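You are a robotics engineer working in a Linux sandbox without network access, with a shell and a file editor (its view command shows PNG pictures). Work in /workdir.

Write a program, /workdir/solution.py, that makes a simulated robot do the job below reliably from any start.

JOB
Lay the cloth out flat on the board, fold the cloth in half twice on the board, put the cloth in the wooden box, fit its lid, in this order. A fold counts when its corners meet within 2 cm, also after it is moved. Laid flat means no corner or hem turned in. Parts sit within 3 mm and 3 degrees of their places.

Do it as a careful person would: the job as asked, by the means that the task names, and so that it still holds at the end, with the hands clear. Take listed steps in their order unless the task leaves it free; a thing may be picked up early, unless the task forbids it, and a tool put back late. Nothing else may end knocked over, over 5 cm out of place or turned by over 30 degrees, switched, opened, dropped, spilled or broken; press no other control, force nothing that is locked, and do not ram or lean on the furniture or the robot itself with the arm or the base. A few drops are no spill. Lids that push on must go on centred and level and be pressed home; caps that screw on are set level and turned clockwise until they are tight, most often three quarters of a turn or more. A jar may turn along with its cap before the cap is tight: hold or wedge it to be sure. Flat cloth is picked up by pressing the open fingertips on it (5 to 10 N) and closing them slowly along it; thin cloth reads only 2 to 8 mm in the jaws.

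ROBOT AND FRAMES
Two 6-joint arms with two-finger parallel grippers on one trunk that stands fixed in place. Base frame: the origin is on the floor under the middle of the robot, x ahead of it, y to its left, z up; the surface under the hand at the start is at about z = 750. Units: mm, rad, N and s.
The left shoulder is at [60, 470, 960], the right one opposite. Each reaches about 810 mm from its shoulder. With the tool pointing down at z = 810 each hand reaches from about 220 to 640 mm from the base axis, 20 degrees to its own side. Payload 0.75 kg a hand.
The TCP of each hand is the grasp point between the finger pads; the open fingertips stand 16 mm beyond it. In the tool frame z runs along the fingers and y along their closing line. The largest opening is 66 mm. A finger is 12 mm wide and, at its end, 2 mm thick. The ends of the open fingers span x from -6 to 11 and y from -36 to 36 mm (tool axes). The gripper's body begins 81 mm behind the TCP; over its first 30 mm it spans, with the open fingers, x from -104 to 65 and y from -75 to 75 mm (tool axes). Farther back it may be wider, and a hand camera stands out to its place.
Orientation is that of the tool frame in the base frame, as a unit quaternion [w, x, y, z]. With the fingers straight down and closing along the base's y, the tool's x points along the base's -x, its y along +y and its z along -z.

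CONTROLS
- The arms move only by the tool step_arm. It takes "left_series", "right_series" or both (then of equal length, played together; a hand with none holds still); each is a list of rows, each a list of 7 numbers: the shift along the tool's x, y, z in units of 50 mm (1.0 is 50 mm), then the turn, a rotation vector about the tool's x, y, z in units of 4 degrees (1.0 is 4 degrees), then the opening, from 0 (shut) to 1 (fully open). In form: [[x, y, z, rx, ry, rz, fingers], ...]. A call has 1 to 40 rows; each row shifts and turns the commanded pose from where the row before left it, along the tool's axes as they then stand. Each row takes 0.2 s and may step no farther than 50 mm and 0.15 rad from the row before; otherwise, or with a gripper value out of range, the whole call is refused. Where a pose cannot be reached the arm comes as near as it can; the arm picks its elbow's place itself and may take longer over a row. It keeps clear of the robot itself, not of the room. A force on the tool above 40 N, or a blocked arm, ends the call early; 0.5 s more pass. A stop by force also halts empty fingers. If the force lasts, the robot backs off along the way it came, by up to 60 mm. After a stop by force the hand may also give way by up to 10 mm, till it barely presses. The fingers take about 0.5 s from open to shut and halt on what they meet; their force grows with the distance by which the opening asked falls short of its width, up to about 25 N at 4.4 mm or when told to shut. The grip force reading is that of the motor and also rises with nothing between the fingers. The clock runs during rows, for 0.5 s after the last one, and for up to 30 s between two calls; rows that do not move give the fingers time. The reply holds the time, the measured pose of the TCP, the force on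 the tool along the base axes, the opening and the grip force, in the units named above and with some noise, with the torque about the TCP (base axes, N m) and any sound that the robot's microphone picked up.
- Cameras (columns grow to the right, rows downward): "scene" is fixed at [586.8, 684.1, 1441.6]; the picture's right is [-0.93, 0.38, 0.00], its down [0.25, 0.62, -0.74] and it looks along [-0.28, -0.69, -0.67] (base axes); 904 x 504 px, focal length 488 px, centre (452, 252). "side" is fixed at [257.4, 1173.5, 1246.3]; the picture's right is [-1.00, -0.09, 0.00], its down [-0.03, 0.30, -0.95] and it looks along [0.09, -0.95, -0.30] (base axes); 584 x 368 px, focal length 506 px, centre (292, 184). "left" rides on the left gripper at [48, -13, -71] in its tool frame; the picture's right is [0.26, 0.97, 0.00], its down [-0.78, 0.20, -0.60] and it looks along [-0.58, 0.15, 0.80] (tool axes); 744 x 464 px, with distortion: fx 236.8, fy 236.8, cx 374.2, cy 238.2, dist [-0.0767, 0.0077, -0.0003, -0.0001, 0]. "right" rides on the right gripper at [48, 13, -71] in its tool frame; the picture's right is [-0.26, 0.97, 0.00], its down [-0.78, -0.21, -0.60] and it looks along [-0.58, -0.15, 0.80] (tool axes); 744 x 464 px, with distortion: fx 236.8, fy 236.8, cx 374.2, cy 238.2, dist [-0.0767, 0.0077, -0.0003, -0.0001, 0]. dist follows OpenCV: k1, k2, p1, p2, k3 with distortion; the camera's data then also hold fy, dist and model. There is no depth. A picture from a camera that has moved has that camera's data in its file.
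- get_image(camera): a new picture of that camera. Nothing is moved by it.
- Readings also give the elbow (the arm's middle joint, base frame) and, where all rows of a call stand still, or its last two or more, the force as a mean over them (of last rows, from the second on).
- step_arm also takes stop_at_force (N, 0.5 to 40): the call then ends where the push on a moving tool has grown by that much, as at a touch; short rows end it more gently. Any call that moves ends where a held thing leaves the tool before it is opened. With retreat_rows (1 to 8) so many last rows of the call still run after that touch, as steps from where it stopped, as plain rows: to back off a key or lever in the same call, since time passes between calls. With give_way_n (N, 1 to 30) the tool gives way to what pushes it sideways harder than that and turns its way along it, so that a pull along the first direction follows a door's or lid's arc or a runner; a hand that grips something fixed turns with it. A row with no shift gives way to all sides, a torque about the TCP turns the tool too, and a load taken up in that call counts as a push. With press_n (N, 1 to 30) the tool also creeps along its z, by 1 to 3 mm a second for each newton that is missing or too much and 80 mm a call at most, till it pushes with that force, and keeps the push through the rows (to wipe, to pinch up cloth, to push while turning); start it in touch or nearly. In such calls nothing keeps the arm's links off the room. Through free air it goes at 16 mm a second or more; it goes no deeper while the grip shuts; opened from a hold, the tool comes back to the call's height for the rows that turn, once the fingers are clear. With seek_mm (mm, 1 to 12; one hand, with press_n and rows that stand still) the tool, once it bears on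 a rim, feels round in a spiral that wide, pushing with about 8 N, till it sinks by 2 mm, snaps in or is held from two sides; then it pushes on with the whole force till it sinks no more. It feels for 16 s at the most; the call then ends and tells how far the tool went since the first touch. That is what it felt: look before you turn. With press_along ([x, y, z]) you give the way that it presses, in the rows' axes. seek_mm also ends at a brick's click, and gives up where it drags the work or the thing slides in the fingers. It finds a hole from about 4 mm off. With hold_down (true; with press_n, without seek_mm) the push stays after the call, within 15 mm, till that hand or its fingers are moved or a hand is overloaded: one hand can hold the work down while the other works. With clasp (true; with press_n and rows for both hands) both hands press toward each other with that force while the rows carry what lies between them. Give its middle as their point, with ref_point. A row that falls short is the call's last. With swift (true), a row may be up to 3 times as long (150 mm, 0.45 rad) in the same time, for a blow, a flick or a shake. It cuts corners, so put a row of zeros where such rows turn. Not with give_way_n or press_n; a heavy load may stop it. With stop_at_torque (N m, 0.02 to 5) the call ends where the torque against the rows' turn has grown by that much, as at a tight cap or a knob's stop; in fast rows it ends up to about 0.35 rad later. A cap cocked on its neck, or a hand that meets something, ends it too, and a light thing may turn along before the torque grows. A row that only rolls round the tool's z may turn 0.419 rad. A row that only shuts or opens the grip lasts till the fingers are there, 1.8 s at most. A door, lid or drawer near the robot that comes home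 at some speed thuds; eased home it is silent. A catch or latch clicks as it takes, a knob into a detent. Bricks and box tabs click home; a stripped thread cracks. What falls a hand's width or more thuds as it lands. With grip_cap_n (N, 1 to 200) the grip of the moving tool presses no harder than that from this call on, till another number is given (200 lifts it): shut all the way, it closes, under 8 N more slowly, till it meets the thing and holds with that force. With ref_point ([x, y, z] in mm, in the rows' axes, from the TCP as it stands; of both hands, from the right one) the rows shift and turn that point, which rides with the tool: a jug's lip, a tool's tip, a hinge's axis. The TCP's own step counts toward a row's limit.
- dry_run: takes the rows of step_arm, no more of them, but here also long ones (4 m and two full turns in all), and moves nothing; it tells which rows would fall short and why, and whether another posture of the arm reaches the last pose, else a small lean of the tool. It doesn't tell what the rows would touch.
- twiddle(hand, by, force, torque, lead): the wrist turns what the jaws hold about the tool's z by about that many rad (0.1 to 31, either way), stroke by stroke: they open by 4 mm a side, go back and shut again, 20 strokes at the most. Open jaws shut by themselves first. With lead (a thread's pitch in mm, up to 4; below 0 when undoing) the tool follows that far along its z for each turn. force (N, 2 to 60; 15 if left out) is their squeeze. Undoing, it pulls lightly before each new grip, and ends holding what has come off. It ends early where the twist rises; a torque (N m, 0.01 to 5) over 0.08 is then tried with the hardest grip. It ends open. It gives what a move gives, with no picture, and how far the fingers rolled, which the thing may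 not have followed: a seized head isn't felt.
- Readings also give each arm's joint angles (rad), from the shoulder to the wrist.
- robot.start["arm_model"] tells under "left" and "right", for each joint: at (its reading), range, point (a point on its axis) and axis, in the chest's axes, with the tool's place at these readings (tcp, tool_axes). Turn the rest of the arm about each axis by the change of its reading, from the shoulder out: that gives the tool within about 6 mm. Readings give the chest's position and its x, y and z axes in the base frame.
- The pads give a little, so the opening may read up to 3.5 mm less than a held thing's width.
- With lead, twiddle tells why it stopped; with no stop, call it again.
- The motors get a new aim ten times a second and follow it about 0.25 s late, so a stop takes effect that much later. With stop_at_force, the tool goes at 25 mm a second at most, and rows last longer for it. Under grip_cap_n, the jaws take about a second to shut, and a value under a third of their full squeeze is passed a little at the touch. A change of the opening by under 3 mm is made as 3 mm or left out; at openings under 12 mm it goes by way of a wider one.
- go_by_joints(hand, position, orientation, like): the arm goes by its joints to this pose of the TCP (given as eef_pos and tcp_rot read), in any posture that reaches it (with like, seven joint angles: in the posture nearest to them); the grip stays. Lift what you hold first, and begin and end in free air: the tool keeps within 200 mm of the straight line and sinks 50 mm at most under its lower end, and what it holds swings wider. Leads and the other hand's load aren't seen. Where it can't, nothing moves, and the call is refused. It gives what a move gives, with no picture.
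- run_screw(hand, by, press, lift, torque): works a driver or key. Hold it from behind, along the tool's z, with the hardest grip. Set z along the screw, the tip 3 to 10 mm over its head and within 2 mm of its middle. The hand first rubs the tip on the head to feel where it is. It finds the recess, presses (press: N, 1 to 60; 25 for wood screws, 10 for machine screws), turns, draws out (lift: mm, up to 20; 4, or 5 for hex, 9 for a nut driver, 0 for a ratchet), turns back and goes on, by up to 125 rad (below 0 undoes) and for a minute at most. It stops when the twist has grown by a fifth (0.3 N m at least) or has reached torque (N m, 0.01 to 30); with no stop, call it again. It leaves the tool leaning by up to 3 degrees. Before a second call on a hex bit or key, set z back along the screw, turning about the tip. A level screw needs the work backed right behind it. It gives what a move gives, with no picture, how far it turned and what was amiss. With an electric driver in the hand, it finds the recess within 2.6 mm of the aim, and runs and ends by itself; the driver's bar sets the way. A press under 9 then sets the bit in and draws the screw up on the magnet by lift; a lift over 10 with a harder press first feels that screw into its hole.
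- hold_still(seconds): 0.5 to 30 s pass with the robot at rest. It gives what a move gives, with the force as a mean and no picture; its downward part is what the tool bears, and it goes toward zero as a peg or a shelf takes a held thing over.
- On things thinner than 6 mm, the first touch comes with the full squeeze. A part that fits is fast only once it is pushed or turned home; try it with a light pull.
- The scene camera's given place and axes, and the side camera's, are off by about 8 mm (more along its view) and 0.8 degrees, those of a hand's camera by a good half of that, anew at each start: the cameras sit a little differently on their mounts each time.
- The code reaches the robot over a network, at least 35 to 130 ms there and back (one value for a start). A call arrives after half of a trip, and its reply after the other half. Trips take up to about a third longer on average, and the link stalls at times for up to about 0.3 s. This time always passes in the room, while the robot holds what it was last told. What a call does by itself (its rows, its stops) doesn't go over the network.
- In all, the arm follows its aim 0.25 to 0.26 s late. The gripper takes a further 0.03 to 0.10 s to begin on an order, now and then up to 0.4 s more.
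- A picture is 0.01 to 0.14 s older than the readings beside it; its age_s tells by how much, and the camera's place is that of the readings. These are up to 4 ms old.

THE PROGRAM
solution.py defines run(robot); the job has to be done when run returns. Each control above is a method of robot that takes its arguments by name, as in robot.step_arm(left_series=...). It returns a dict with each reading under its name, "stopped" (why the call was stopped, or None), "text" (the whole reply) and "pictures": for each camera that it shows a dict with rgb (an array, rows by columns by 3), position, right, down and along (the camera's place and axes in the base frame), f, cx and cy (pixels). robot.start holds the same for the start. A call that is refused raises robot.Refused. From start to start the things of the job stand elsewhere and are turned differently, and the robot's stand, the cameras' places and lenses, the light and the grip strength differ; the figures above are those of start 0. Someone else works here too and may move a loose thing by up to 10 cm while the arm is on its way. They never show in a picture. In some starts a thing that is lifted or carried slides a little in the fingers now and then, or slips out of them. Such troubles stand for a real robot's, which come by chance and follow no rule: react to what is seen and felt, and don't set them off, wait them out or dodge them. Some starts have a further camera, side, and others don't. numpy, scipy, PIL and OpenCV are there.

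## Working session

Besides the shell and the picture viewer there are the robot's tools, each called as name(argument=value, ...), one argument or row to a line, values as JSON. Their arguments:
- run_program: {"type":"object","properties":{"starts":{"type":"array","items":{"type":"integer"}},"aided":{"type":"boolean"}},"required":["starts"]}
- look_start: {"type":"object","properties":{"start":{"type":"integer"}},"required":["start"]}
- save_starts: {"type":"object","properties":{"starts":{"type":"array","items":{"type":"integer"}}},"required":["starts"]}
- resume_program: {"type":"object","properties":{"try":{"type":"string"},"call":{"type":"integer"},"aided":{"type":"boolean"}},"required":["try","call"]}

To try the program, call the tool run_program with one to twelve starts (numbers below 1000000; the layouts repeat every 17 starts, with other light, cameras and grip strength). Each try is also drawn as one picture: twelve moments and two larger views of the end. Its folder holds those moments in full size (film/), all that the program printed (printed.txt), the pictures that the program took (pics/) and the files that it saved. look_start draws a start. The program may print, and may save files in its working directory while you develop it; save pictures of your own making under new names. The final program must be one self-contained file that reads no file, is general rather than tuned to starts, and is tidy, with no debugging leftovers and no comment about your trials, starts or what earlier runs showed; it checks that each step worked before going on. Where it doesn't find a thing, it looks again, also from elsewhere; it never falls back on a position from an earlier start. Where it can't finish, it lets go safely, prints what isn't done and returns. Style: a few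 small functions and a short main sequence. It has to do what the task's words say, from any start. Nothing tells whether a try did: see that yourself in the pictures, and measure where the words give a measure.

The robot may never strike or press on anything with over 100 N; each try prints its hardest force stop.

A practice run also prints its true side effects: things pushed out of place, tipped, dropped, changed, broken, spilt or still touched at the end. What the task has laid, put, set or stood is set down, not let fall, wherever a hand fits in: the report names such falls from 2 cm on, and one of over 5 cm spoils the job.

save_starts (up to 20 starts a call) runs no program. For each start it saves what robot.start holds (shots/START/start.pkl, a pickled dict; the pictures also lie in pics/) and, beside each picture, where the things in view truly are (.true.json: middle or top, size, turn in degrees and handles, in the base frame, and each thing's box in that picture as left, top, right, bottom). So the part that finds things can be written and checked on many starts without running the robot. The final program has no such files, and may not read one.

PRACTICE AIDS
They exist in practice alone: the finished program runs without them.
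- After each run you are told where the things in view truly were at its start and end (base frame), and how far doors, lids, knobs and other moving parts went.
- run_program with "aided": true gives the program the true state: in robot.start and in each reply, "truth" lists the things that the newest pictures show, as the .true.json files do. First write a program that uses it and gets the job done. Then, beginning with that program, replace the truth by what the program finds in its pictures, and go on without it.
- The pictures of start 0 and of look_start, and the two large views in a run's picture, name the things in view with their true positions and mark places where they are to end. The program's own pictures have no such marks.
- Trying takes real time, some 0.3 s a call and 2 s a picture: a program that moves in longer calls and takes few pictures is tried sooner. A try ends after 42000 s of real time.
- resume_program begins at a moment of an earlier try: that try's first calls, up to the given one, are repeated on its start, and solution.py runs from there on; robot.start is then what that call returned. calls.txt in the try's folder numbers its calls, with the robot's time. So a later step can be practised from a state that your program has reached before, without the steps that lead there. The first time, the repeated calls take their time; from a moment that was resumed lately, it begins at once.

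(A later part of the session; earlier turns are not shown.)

```bash
cd /workdir && ls -la . src dev tmp && cat src/a_head.py src/b_arm.py
```

```text
.:
total 124
drwxr-xr-x 10 agent agent  4096 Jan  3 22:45 .
drwxr-xr-x 22 root  root   4096 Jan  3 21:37 ..
drwxr-xr-x  2 agent agent  4096 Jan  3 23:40 __pycache__
drwxr-xr-x  2 agent agent  4096 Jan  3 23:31 dev
-rw-r--r--  1 agent agent   402 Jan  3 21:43 geo.py
-rwxr-xr-x  1 agent agent   179 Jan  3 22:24 last
-rwxr-xr-x  1 agent agent   217 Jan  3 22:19 lg
-rwxr-xr-x  1 agent agent   738 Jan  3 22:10 mk.py
-rwxr-xr-x  1 agent agent    89 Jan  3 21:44 mk.sh
-rw-r--r--  1 agent agent   768 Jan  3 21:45 mont.py
drwxr-xr-x  2 agent agent  4096 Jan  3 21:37 pics
-rwxr-xr-x  1 agent agent   326 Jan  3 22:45 pr
drwxr-xr-x 62 agent agent  4096 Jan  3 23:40 runs
drwxr-xr-x 42 agent agent  4096 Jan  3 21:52 shots
-rw-r--r--  1 agent agent 45462 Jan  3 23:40 solution.py
drwxr-xr-x  2 agent agent  4096 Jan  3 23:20 src
drwxr-xr-x  3 agent agent  4096 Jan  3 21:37 start0
-rw-r--r--  1 agent agent   324 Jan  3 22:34 sub.py
drwxr-xr-x  2 agent agent  4096 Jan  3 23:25 tmp

dev:
total 112
drwxr-xr-x  2 agent agent 4096 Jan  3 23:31 .
drwxr-xr-x 10 agent agent 4096 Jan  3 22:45 ..
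-rw-r--r--  1 agent agent 4289 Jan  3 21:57 base.py
-rw-r--r--  1 agent agent 5348 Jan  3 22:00 bk.py
-rw-r--r--  1 agent agent 7892 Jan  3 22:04 bkv.py
-rw-r--r--  1 agent agent 1057 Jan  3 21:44 e1.py
-rw-r--r--  1 agent agent 1107 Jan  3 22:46 e10.py
-rw-r--r--  1 agent agent 1144 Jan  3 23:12 e11.py
-rw-r--r--  1 agent agent  416 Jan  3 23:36 e12.py
-rw-r--r--  1 agent agent 1239 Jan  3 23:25 e13.py
-rw-r--r--  1 agent agent 1259 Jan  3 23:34 e14.py
-rw-r--r--  1 agent agent  987 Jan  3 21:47 e2.py
-rw-r--r--  1 agent agent 1469 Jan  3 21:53 e3.py
-rw-r--r--  1 agent agent 1900 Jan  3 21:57 e4.py
-rw-r--r--  1 agent agent 1647 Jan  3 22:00 e5.py
-rw-r--r--  1 agent agent 1121 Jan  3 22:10 e6.py
-rw-r--r--  1 agent agent 1411 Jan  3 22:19 e7.py
-rw-r--r--  1 agent agent  814 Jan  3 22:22 e8.py
-rw-r--r--  1 agent agent 1369 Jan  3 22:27 e9.py
-rw-r--r--  1 agent agent 1059 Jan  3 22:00 kin.py
-rw-r--r--  1 agent agent 2721 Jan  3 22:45 off.py
-rw-r--r--  1 agent agent 1896 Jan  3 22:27 prim.py
-rw-r--r--  1 agent agent 4206 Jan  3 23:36 spy.py
-rw-r--r--  1 agent agent 2544 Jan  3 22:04 vis.py

src:
total 60
drwxr-xr-x  2 agent agent 4096 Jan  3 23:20 .
drwxr-xr-x 10 agent agent 4096 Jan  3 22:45 ..
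-rw-r--r--  1 agent agent 1837 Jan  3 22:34 a_head.py
-rw-r--r--  1 agent agent 5735 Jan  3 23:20 b_arm.py
-rw-r--r--  1 agent agent 6463 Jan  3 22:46 c_view.py
-rw-r--r--  1 agent agent 9032 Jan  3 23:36 d_rig.py
-rw-r--r--  1 agent agent 6268 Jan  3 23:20 e_sight.py
-rw-r--r--  1 agent agent 6550 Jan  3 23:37 f_cloth.py
-rw-r--r--  1 agent agent 3328 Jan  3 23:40 g_fold.py

tmp:
total 16528
drwxr-xr-x  2 agent agent    4096 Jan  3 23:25 .
drwxr-xr-x 10 agent agent    4096 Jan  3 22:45 ..
-rw-r--r--  1 agent agent 2083561 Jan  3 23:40 a.png
-rw-r--r--  1 agent agent     783 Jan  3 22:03 cal.py
-rw-r--r--  1 agent agent    1762 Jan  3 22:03 cal2.py
-rw-r--r--  1 agent agent    1417 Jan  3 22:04 cal3.py
-rw-r--r--  1 agent agent    2054 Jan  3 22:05 cal4.py
-rw-r--r--  1 agent agent    1822 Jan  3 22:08 cal5.py
-rw-r--r--  1 agent agent  202249 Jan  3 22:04 calfit.pkl
-rw-r--r--  1 agent agent     949 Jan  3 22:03 col.py
-rw-r--r--  1 agent agent     834 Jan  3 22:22 e.py
-rw-r--r--  1 agent agent     750 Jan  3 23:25 m1.py
-rw-r--r--  1 agent agent    1210 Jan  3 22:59 p1.py
-rw-r--r--  1 agent agent     367 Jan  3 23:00 p2.py
-rw-r--r--  1 agent agent 2948082 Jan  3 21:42 sc0.png
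-rw-r--r--  1 agent agent 2963446 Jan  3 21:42 sc1.png
-rw-r--r--  1 agent agent 2807308 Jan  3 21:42 sc2.png
-rw-r--r--  1 agent agent 2991235 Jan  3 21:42 sc3.png
-rw-r--r--  1 agent agent 2851249 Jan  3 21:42 sc4.png
-rw-r--r--  1 agent agent     270 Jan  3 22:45 v1.py
-rw-r--r--  1 agent agent     663 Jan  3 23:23 v2.py
-rw-r--r--  1 agent agent     831 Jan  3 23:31 v3.py
"""Spread a cloth on the board, fold it twice, put it in the wooden box and fit the lid.

Lengths are in mm and angles in rad, in the base frame. A hand's pose is the point between
its fingertips and the tool's rotation matrix.
"""
from collections import namedtuple
from itertools import combinations, permutations, product, zip_longest

import cv2
import numpy as np
from scipy import ndimage
from scipy.optimize import least_squares
from scipy.spatial.transform import Rotation

BOARD, BOARD_HEIGHT = 420.0, 6.0
CLOTH, CHECK = 315.0, 33.4
BOX, BOX_HEIGHT, BOX_FLOOR = 216.0, 45.0, 6.0
LID_HEIGHT, KNOB_HEIGHT = 14.0, 44.0
UPPER_ARM, FOREARM, HAND, FINGER = np.array([59.55, 0.0, 300.0]), 300.0, 215.7, 16.0
X, Y, UP = np.eye(3)
DEG, QUARTER = np.pi / 180, np.pi / 2

Square = namedtuple("Square", "centre yaw")
Corner = namedtuple("Corner", "score place inward")
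Step = namedtuple("Step", "tip rot opening", defaults=(None, None, None))


class Trouble(Exception):
    """A step could not be done as planned."""


# ---------------------------------------------------------------- geometry

def turn(vector):
    return cv2.Rodrigues(np.asarray(vector, float))[0]


def turn_between(first, second):
    return Rotation.from_matrix(first.T @ second).as_rotvec()


def length(vectors):
    return np.linalg.norm(vectors, axis=-1)


def mix(first, second, share):
    return first + (second - first) * share


def heading(angle):
    return np.array([np.cos(angle), np.sin(angle), 0.0])


def bearing(vector):
    return np.arctan2(vector[1], vector[0])


def wrap(angle, period=2 * np.pi):
    return (angle + period / 2) % period - period / 2


def pointing(yaw, lean=0.0):
    """Fingers down with the camera facing yaw, and the fingertips leant that way."""
    return turn(UP * yaw) @ turn(-Y * lean) @ np.diag([-1.0, 1.0, -1.0])


# ---------------------------------------------------------------- arms

class Arm:
    """Kinematics of one arm, with the errors of its joints, its foot and its camera."""

    SPREAD = np.r_[np.array([1, .5, .5, 3, 3, 4]) * DEG, 6, 4, 3, 6, 6, 6, [.5 * DEG] * 3, .01, 2, 2]
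    BODY = np.array([(x, y * side, z) for side in (1, -1) for x, y, z in (
        (0, 40, 0), (0, 68, -80), (-30, 76, -97), (30, 76, -97), (-104, 25, -100), (68, 25, -90))])

    def __init__(self, name, reading):
        self.name, self.side = name, 1 if name == "left" else -1
        self.shoulder = np.array([60.0, 470.0 * self.side, 960.0])
        self.error = np.zeros(len(self.SPREAD))
        self.read(reading)
        self.aim, self.opening = None, 1.0
        self.goal = Step(*self.pose())
        picture = reading["pictures"][name]
        self.mount = (self.goal.rot.T @ (picture["position"] - self.goal.tip),
                      self.goal.rot.T @ camera_axes(picture))

    def read(self, reading):
        self.joints = np.delete(reading[self.name + "_joint angles"], 2)
        self.joints[[0, 3, 5]] *= -self.side
        self.width = reading[self.name + "_width"]
        self.squeeze = reading[self.name + "_grasp_force"]

    @property
    def holding(self):
        return self.opening == 0 and self.width > .7

    def forward(self, q):
        upper = turn(UP * q[0]) @ turn(Y * q[1])
        fore = upper @ turn(Y * (q[2] - QUARTER))
        rot = fore @ turn(X * q[3]) @ turn(Y * q[4]) @ turn(X * q[5]) @ turn(Y * QUARTER)
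        return self.shoulder + upper @ UPPER_ARM + fore[:, 0] * FOREARM + rot[:, 2] * HAND, rot

    def pose(self, joints=None):
        """The true pose at these joint readings."""
        tip, rot = self.forward((self.joints if joints is None else joints) + self.error[:6])
        return tip + self.error[6:9], rot

    def solve(self, tip, rot):
        """The joint readings at a true pose; NaN where it is too far."""
        wrist = tip - self.error[6:9] - rot[:, 2] * HAND - self.shoulder
        out, far, upper = length(wrist[:2]), length(wrist), length(UPPER_ARM)
        if far > upper + FOREARM:
            return np.full(6, np.nan)
        lean = np.arctan2(out, wrist[2])
        lean -= np.arccos((upper ** 2 + far ** 2 - FOREARM ** 2) / (2 * upper * far))
        dip = np.arctan2(upper * np.cos(lean) - wrist[2], out - upper * np.sin(lean))
        lean -= np.arctan2(UPPER_ARM[0], UPPER_ARM[2])
        m = (turn(UP * bearing(wrist)) @ turn(Y * dip)).T @ rot @ turn(-Y * QUARTER)
        return np.array([bearing(wrist), lean, dip - lean + QUARTER, np.arctan2(m[1, 0], -m[2, 0]),
                         np.arccos(m[0, 0]), np.arctan2(m[0, 1], m[0, 2])]) - self.error[:6]

    def reaches(self, tip, rot):
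        """Whether the joints allow a pose and the hand keeps off the robot's base plate."""
        q = self.solve(tip, rot)
        body = tip + self.BODY @ rot.T
        over_plate = (body[:, 0] < 178) & (abs(body[:, 1]) < 660) & (body[:, 2] < 842)
        return bool(q[1] < 1.17 and .2 < q[2] < 2.9 and abs(q[3]) < 1.9 and .25 < q[4] < 2.12
                    and abs(q[5]) < 2.85 and not over_plate.any())

    def step_to(self, tip, rot, opening=None):
        """A step to this pose, with the fingers leant outward as far as the arm's reach asks."""
        axis = heading(bearing(tip - self.shoulder) - QUARTER)
        for angle in np.arange(0, 76, 3) * DEG:
            if self.reaches(tip, turn(axis * angle) @ rot):
                return Step(tip, turn(axis * angle) @ rot, opening)
        raise Trouble(f"the {self.name} hand does not reach {np.round(tip)}")

    def level_step(self, tip, yaw, slack=0, least=0):
        """A step to tip with both fingertips level, facing within slack degrees of yaw; or None."""
        leans = range(least or -36, 40, 3)
        for lean, off in sorted(product(leans, range(-slack, slack + 1, 10)),
                                key=lambda choice: abs(choice[0] - 5) + abs(choice[1])):
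            rot = pointing(yaw + off * DEG, lean * DEG)
            if all(self.reaches(tip + UP * up, rot) for up in (-8, 60)):
                return Step(tip, rot)
        return None

    def head_for(self, step):
        """Make a step the new goal; gives the joint angles to command for it."""
        self.goal = Step(*(old if new is None else new for old, new in zip(self.goal[:2], step)))
        self.opening = self.opening if step.opening is None else step.opening
        self.aim = self.solve(self.goal.tip, self.goal.rot)
        return self.aim

    def rows(self, start, end, count):
        """The rows of step_arm that take the joints evenly from start to end."""
        poses = [self.forward(q) for q in np.linspace(start, end, count + 1)]
        return [[*(a_rot.T @ (b - a - (b_rot - a_rot)[:, 2] * FINGER) / 50).tolist(),
                 *(turn_between(a_rot, b_rot) / (4 * DEG)).tolist(), float(self.opening)]
                for (a, a_rot), (b, b_rot) in zip(poses, poses[1:])]

    def rows_needed(self, start, end, speed):
        rows = np.array(self.rows(start, end, 6))
        return int(6 * max(length(rows[:, :3]).max() * 250 / speed, length(rows[:, 3:6]).max() / 2)) + 1

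    def view(self, picture, joints=None):
        """A picture of this hand's camera, placed where the camera truly is."""
        tip, rot = self.pose(joints)
        place, axes = self.mount
        place = place + self.error[9:12]
        edges = [np.cross(Y, 12 * X - place)]
        edges += [np.cross([24, 0, 60], [8, 29 * side, 0] - place) * side for side in (1, -1)]
        return View(picture, tip + rot @ place, rot @ turn(self.error[12:15]) @ axes, self.error[15:],
                    rot @ np.transpose(edges))
```

```bash
cd /workdir && cat src/c_view.py src/d_rig.py
```

```text
# ---------------------------------------------------------------- pictures

def camera_axes(picture):
    axes = np.column_stack([picture[key] for key in ("right", "down", "along")])
    return Rotation.from_matrix(axes).as_matrix()


def developed(picture):
    return dict(picture, smooth=cv2.GaussianBlur(picture["rgb"].astype(np.float32), (0, 0), .7) + 4)


def warmth(colours):
    """Clearly positive on wood and on the board, clearly negative on the blue table."""
    return np.log(colours[..., 0] / colours[..., 2])


class View:
    """A picture with the place, axes and lens of its camera."""

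    def __init__(self, picture, place, axes, lens_error=(0, 0, 0), fingers=-np.outer(UP, [1, 1, 1])):
        self.image, self.place, self.axes, self.fingers = picture["smooth"], place, axes, fingers
        self.focal = np.array([picture["f"], picture.get("fy", picture["f"])]) * (1 + lens_error[0])
        self.middle = np.array([picture["cx"], picture["cy"]]) - .5 + lens_error[1:]
        self.distortion = np.array(picture.get("dist", np.zeros(5)), float)

    def pixels(self, points):
        seen = (points - self.place) @ self.axes
        x, y = np.moveaxis(seen[..., :2] / np.maximum(seen[..., 2:], 1.0), -1, 0)
        k1, k2, p1, p2, k3 = self.distortion
        r2 = np.minimum(x * x + y * y, 9)
        scale = 1 + r2 * (k1 + r2 * (k2 + r2 * k3)) + 2 * (p1 * y + p2 * x) * (r2 < 9)
        return np.stack([x * scale + p2 * r2, y * scale + p1 * r2], -1) * self.focal + self.middle

    def colours(self, pixels):
        """Colours at a 2-D array of pixels; black outside the picture."""
        pixels = np.clip(pixels, -9, 4000).astype(np.float32)
        return cv2.remap(self.image, pixels, None, cv2.INTER_LINEAR, borderValue=(4, 4, 4))

    def shows(self, points):
        """Whether points are in the picture, and before the open fingers or between them."""
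        pixels = self.pixels(points)
        inside = (pixels > 2) & (pixels < np.array(self.image.shape[1::-1]) - 3)
        free = (points - self.place) @ self.fingers > 0
        return inside.all(-1) & (free[..., 0] | free[..., 1:].all(-1))


def slab_outline(square, size, height, eye):
    """Points on the outline of a square slab as seen from eye, and the outline's direction there."""
    points, ways = [], []
    for out in (heading(square.yaw + k * QUARTER) for k in range(4)):
        middle, way = square.centre + out * size / 2, np.cross(UP, out)
        middle = middle - UP * height * ((eye - middle) @ out > 0)
        points += [middle + way * size * share for share in np.linspace(-.46, .46, 24)]
        ways += [way] * 24
    return np.array(points), np.array(ways)


def find_edges(view, points, ways, reach):
    """Where brown first gives way to blue across an expected outline: found, pixels, normals."""
    pixels = view.pixels(points)
    along = view.pixels(points + ways) - pixels
    normals = along[:, ::-1] * [-1, 1] / (length(along)[:, None] + 1e-9)
    offsets = np.arange(-reach - 3, reach + 3.1, .5)
    colours = view.colours(pixels[:, None] + offsets[:, None] * normals[:, None])
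    warm, tint = warmth(colours), colours[..., 0] - colours[..., 2]
    crossing = (warm[:, :-12] > .3) & (warm[:, 12:] < -.17)
    crossing &= np.arange(crossing.shape[1]) < crossing.argmax(1)[:, None] + 12
    fall = (tint[:, 4:-8] - tint[:, 8:-4]) * crossing
    first = fall.argmax(1)
    profile = np.take_along_axis(tint, first[:, None] + np.arange(13), 1)
    brown = np.clip((profile - profile[:, -1:]) / (profile[:, :1] - profile[:, -1:] + 1e-6), 0, 1)
    shift = offsets[first] + (brown.sum(1) - .5) / 2
    return fall.max(1) > 3, pixels + shift[:, None] * normals, normals


def fit_outlines(model, size, reaches, extra=lambda: ()):
    """Fit the size unknowns of model, which gives (view, points, ways) for each picture.

    The unknowns are in units of their expected spread. Gives them and the edge points that agree.
    """
    def misses(x):
        return np.concatenate([((view.pixels(points) - pixels) * normals).sum(1)[found]
                               for (view, points, _), (found, pixels, normals) in zip(model(x), edges)])

    def cost(x):
        miss = misses(x) * 8 / reach
        return np.r_[np.sign(miss) * np.sqrt(np.log1p(miss ** 2)), extra(), x]

    x = np.zeros(size)
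    for reach in reaches:
        edges = [find_edges(*outline, reach) for outline in model(x)]
        x = least_squares(cost, x, max_nfev=12).x
    return x, int((abs(misses(x)) < 1.5).sum())


def ground(centre, yaw, half, pitch):
    """A level grid of points; its first index runs along yaw and its second to the left of that."""
    line = np.arange(-half, half + 1, pitch, dtype=float)
    return centre + line[:, None, None] * heading(yaw) + line[:, None] * heading(yaw + QUARTER)


def find_square(view, around, half, size, allowed=lambda points: True):
    """The square of this size that is most brown within and most blue around, and its score."""
    best, inner = (-np.inf, None), int(size / 5) | 1
    for yaw in np.arange(0, 90, 3) * DEG:
        points = ground(around, yaw, half, 5)
        colours = view.colours(view.pixels(points))
        brown = (warmth(colours) > .3) & (colours[..., 0] > 1.12 * colours[..., 1]) & allowed(points)
        blue = (warmth(colours) < -.17).astype(float)
        rim = [ndimage.uniform_filter(blue, n) * n * n for n in (inner + 6, inner)]
        score = ndimage.uniform_filter(brown - blue, inner) + .5 * (rim[0] - rim[1]) / (12 * inner + 36)
        if score.max() > best[0]:
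            best = score.max(), Square(points.reshape(-1, 3)[score.argmax()], yaw)
    return best


def fingertip_pixels(views, expected):
    """The inner end of each open finger: the peak of what stays colourless in all these pictures."""
    colour = np.mean([np.ptp(view.image, axis=2) for view in views], 0)
    parts = ndimage.label(colour < .45 * np.median(colour[:150]))[0]
    across = (expected[1] - expected[0]) / length(expected[1] - expected[0])
    found = []
    for (column, row), inward in zip(expected.astype(int) - 45, (across, -across)):
        window = parts[row:row + 90, column:column + 90]
        finger = np.argwhere(window == np.bincount(window.ravel(), minlength=2)[1:].argmax() + 1)[:, ::-1]
        if not len(finger):
            return None
        found.append(finger[(finger @ (across[::-1] * [1, -1] + .7 * inward)).argmax()] + (column, row))
    return np.array(found)


# ---------------------------------------------------------------- moving

class Rig:
    """The robot: moves both arms together and takes pictures."""

    def __init__(self, robot):
        self.robot = robot
        self.arms = self.left, self.right = [Arm(name, robot.start) for name in ("left", "right")]
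        self.scene_error, self.board = np.zeros(6), None

    def picture(self, camera):
        return developed(self.robot.get_image(camera=camera)["pictures"][camera])

    def scene(self, picture=None):
        picture = picture or self.picture("scene")
        return View(picture, picture["position"] + self.scene_error[:3],
                    turn(self.scene_error[3:]) @ camera_axes(picture))

    def look(self, arm):
        return arm.view(self.picture(arm.name))

    def read(self, reading):
        for arm in (self.left, self.right):
            arm.read(reading)
        return reading["stopped"]

    def anchor(self, arm):
        """Rows count from the commanded pose: make that the pose at which the hand stands."""
        arm.aim = arm.joints
        tip, rot = arm.forward(arm.aim)
        like = np.insert(arm.aim * np.where([1, 0, 0, 1, 0, 1], -arm.side, 1), 2, 0)
        try:
            self.read(self.robot.go_by_joints(
                hand=arm.name, position=(tip - rot[:, 2] * FINGER).tolist(), like=like.tolist(),
                orientation=np.roll(Rotation.from_matrix(rot).as_quat(), 1).tolist()))
        except self.robot.Refused as refusal:
            print("going on from the pose as read:", refusal)

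    def move(self, paths, speed=220.0, tries=3, **options):
        """Take each hand along its steps, all in time with each other."""
        loaded = [arm for arm in paths if arm.holding and all(not step.opening for step in paths[arm])]
        for arm, steps in paths.items():
            if any(step.tip is not None and np.isnan(arm.solve(*step[:2])).any() for step in steps):
                raise Trouble(f"the way is out of the {arm.name} hand's reach")
            if arm.aim is None:
                self.anchor(arm)
        rows = {arm: [] for arm in paths}
        for steps in zip_longest(*paths.values(), fillvalue=Step()):
            legs = [(arm.aim, arm.head_for(step)) for arm, step in zip(paths, steps)]
            count = max(arm.rows_needed(*leg, speed) for arm, leg in zip(paths, legs))
            for arm, leg in zip(paths, legs):
                rows[arm] += arm.rows(*leg, count)
        for first in range(0, len(rows[arm]), 40):
            series = {arm.name + "_series": rows[arm][first:first + 40] for arm in paths}
            stopped = self.read(self.robot.step_arm(**series, **options))
            if stopped:
                break
        if not stopped and not options and any(abs(arm.aim - arm.joints).max() > 3.2 * DEG for arm in paths):
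            stopped = "a hand fell short"
        if stopped or options:
            for arm in paths:
                arm.aim, arm.goal = None, Step(*arm.pose())
        if not all(arm.holding for arm in loaded):
            raise Trouble("a hand lost its hold")
        if stopped:
            # The stop for a lost load also comes when only a loose layer of cloth leaves the fingers.
            if tries == 1 or not ("left the tool" in stopped or "fell short" in stopped):
                raise Trouble(stopped)
            passed = np.argmin([length(step.tip - arm.goal.tip) for step in paths[arm] if step.tip is not None] or 0)
            self.move({arm: steps[passed:] for arm, steps in paths.items()}, speed, tries - 1)

    def descend(self, goals, within):
        """Come down to these poses; where friction leaves a hand aside, come again with that allowed for."""
        shifts = {arm: np.zeros(3) for arm in goals}
        for _ in range(3):
            self.move({arm: [arm.step_to(goals[arm].tip + shift + UP * up + X * up * .12, goals[arm].rot)
                             for up in (50, 12, 0)] for arm, shift in shifts.items()}, 130)
            misses = {arm: (goals[arm].tip - arm.pose()[0]) * [1, 1, 0] for arm in shifts}
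            shifts = {arm: shifts[arm] + miss for arm, miss in misses.items() if length(miss) > within}
            if not shifts:
                return

    def carry(self, *targets, speed=200.0, **options):
        """Take the hands through these targets as if a bar joined them."""
        arms = list(targets[0])
        paths = {arm: [] for arm in arms}
        for start, end in zip([{arm: arm.goal for arm in arms}, *targets], targets):
            tips = np.array([[target[arm].tip for arm in arms] for target in (start, end)])
            middles = tips.mean(1)
            spokes = tips - middles[:, None]
            swing = wrap(bearing(spokes[1, 0]) - bearing(spokes[0, 0]))
            for share in np.linspace(0, 1, int(length(tips[1] - tips[0]).max() / 60) + 2)[1:]:
                for arm, first, last in zip(arms, *spokes):
                    spoke = turn(UP * swing * share) @ mix(first, turn(-UP * swing) @ last, share)
                    rot = start[arm].rot @ turn(turn_between(start[arm].rot, end[arm].rot) * share)
                    paths[arm].append(arm.step_to(mix(*middles, share) + spoke, rot))
        self.move(paths, speed, **options)

    def press(self, arms, force, openings, slide=np.zeros(3), along=None, **options):
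        """Press down, or along a way in the tool's axes, while the fingers go through these openings."""
        rots = [arm.pose()[1] for arm in arms]
        series = {arm.name + "_series": [[*(slide @ rot / 50 / len(openings)).tolist(), 0, 0, 0, float(opening)]
                                         for opening in openings] for arm, rot in zip(arms, rots)}
        along = -np.mean(rots, 0)[2] if along is None else along
        stopped = self.read(self.robot.step_arm(**series, press_n=force, press_along=along.tolist(), **options))
        for arm in arms:
            arm.aim, arm.goal, arm.opening = None, Step(*arm.pose()), openings[-1]
        return stopped

    def rise(self, arm):
        """A step straight up, clear of what stands on the table."""
        return arm.step_to(arm.goal.tip + UP * max(self.board.centre[2] + 120 - arm.goal.tip[2], 0), arm.goal.rot)

    def park(self, arms):
        """Take these hands out of the way, each to its own side."""
        if arms:
            self.move({arm: [self.rise(arm), arm.step_to(arm.shoulder + [300, 60 * arm.side, 70], pointing(0))]
                       for arm in arms})

    def grip(self, arms, opening):
        self.move({arm: [Step(opening=opening)] for arm in arms})


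def on_board(board, ahead, left, up=0.0):
    """A point given from the middle of the board, along its sides."""
    return board.centre + turn(UP * board.yaw) @ np.array([ahead, left, up], float)


def calibrate(rig):
    """Find the board, and fit the errors of the arms and cameras to its edges seen from many sides."""
    scene = rig.picture("scene")
    score, rough = find_square(rig.scene(scene), np.array([400.0, -150.0, 746.0]), 850, BOARD)
    if score < .7:
        raise Trouble("the board is not in view")
    rough = Square(rough.centre, wrap(rough.yaw + 20 * DEG, QUARTER) - 20 * DEG)
    rig.arms = [arm for arm in rig.arms if length(rough.centre - arm.shoulder) < 900]
    shots = []
    for ahead, out, up, yaw, lean in ((-60, 230, 260, 30, -10), (-90, 190, 150, -10, -5), (0, 330, 230, 85, 5),
                                      (90, 270, 190, 130, 5), (40, 200, 290, 80, -5)):
        rig.move({arm: [arm.step_to(on_board(rough, ahead, out * arm.side, up),
                                    pointing(rough.yaw - yaw * DEG * arm.side, lean * DEG), 1.0), Step(), Step()]
                  for arm in rig.arms})
        shots += [(arm, rig.picture(arm.name), arm.joints) for arm in rig.arms]

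    def finger_ends(arm):
        picture, joints = next(shot[1:] for shot in shots if shot[0] is arm)
        tip, rot = arm.pose(joints)
        return arm.view(picture, joints).pixels(tip + np.array([[8, -33.4, 0], [8, 33.4, 0]]) @ rot.T)

    def finger_misses():
        return 2 * np.ravel([finger_ends(arm) - seen for arm, seen in ends.items() if seen is not None])

    def model(x):
        rig.board = Square(rough.centre + x[:3] * 25, rough.yaw + x[3] * 3 * DEG)
        rig.scene_error = x[4:10] * np.repeat([10, .8 * DEG], 3)
        for arm, error in zip(rig.arms, x[10:].reshape(len(rig.arms), -1)):
            arm.error = error * Arm.SPREAD
        views = [rig.scene(scene)] + [arm.view(picture, joints) for arm, picture, joints in shots]
        return [(view, *slab_outline(rig.board, BOARD, BOARD_HEIGHT, view.place)) for view in views]

    ends = {arm: fingertip_pixels([arm.view(*shot[1:]) for shot in shots if shot[0] is arm], finger_ends(arm))
            for arm in rig.arms}
    x, agreeing = fit_outlines(model, 10 + len(Arm.SPREAD) * len(rig.arms), (45, 25, 10, 4), finger_misses)
    model(x)
    if agreeing < 25 * len(shots):
        raise Trouble("the cameras do not agree on the board")
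```

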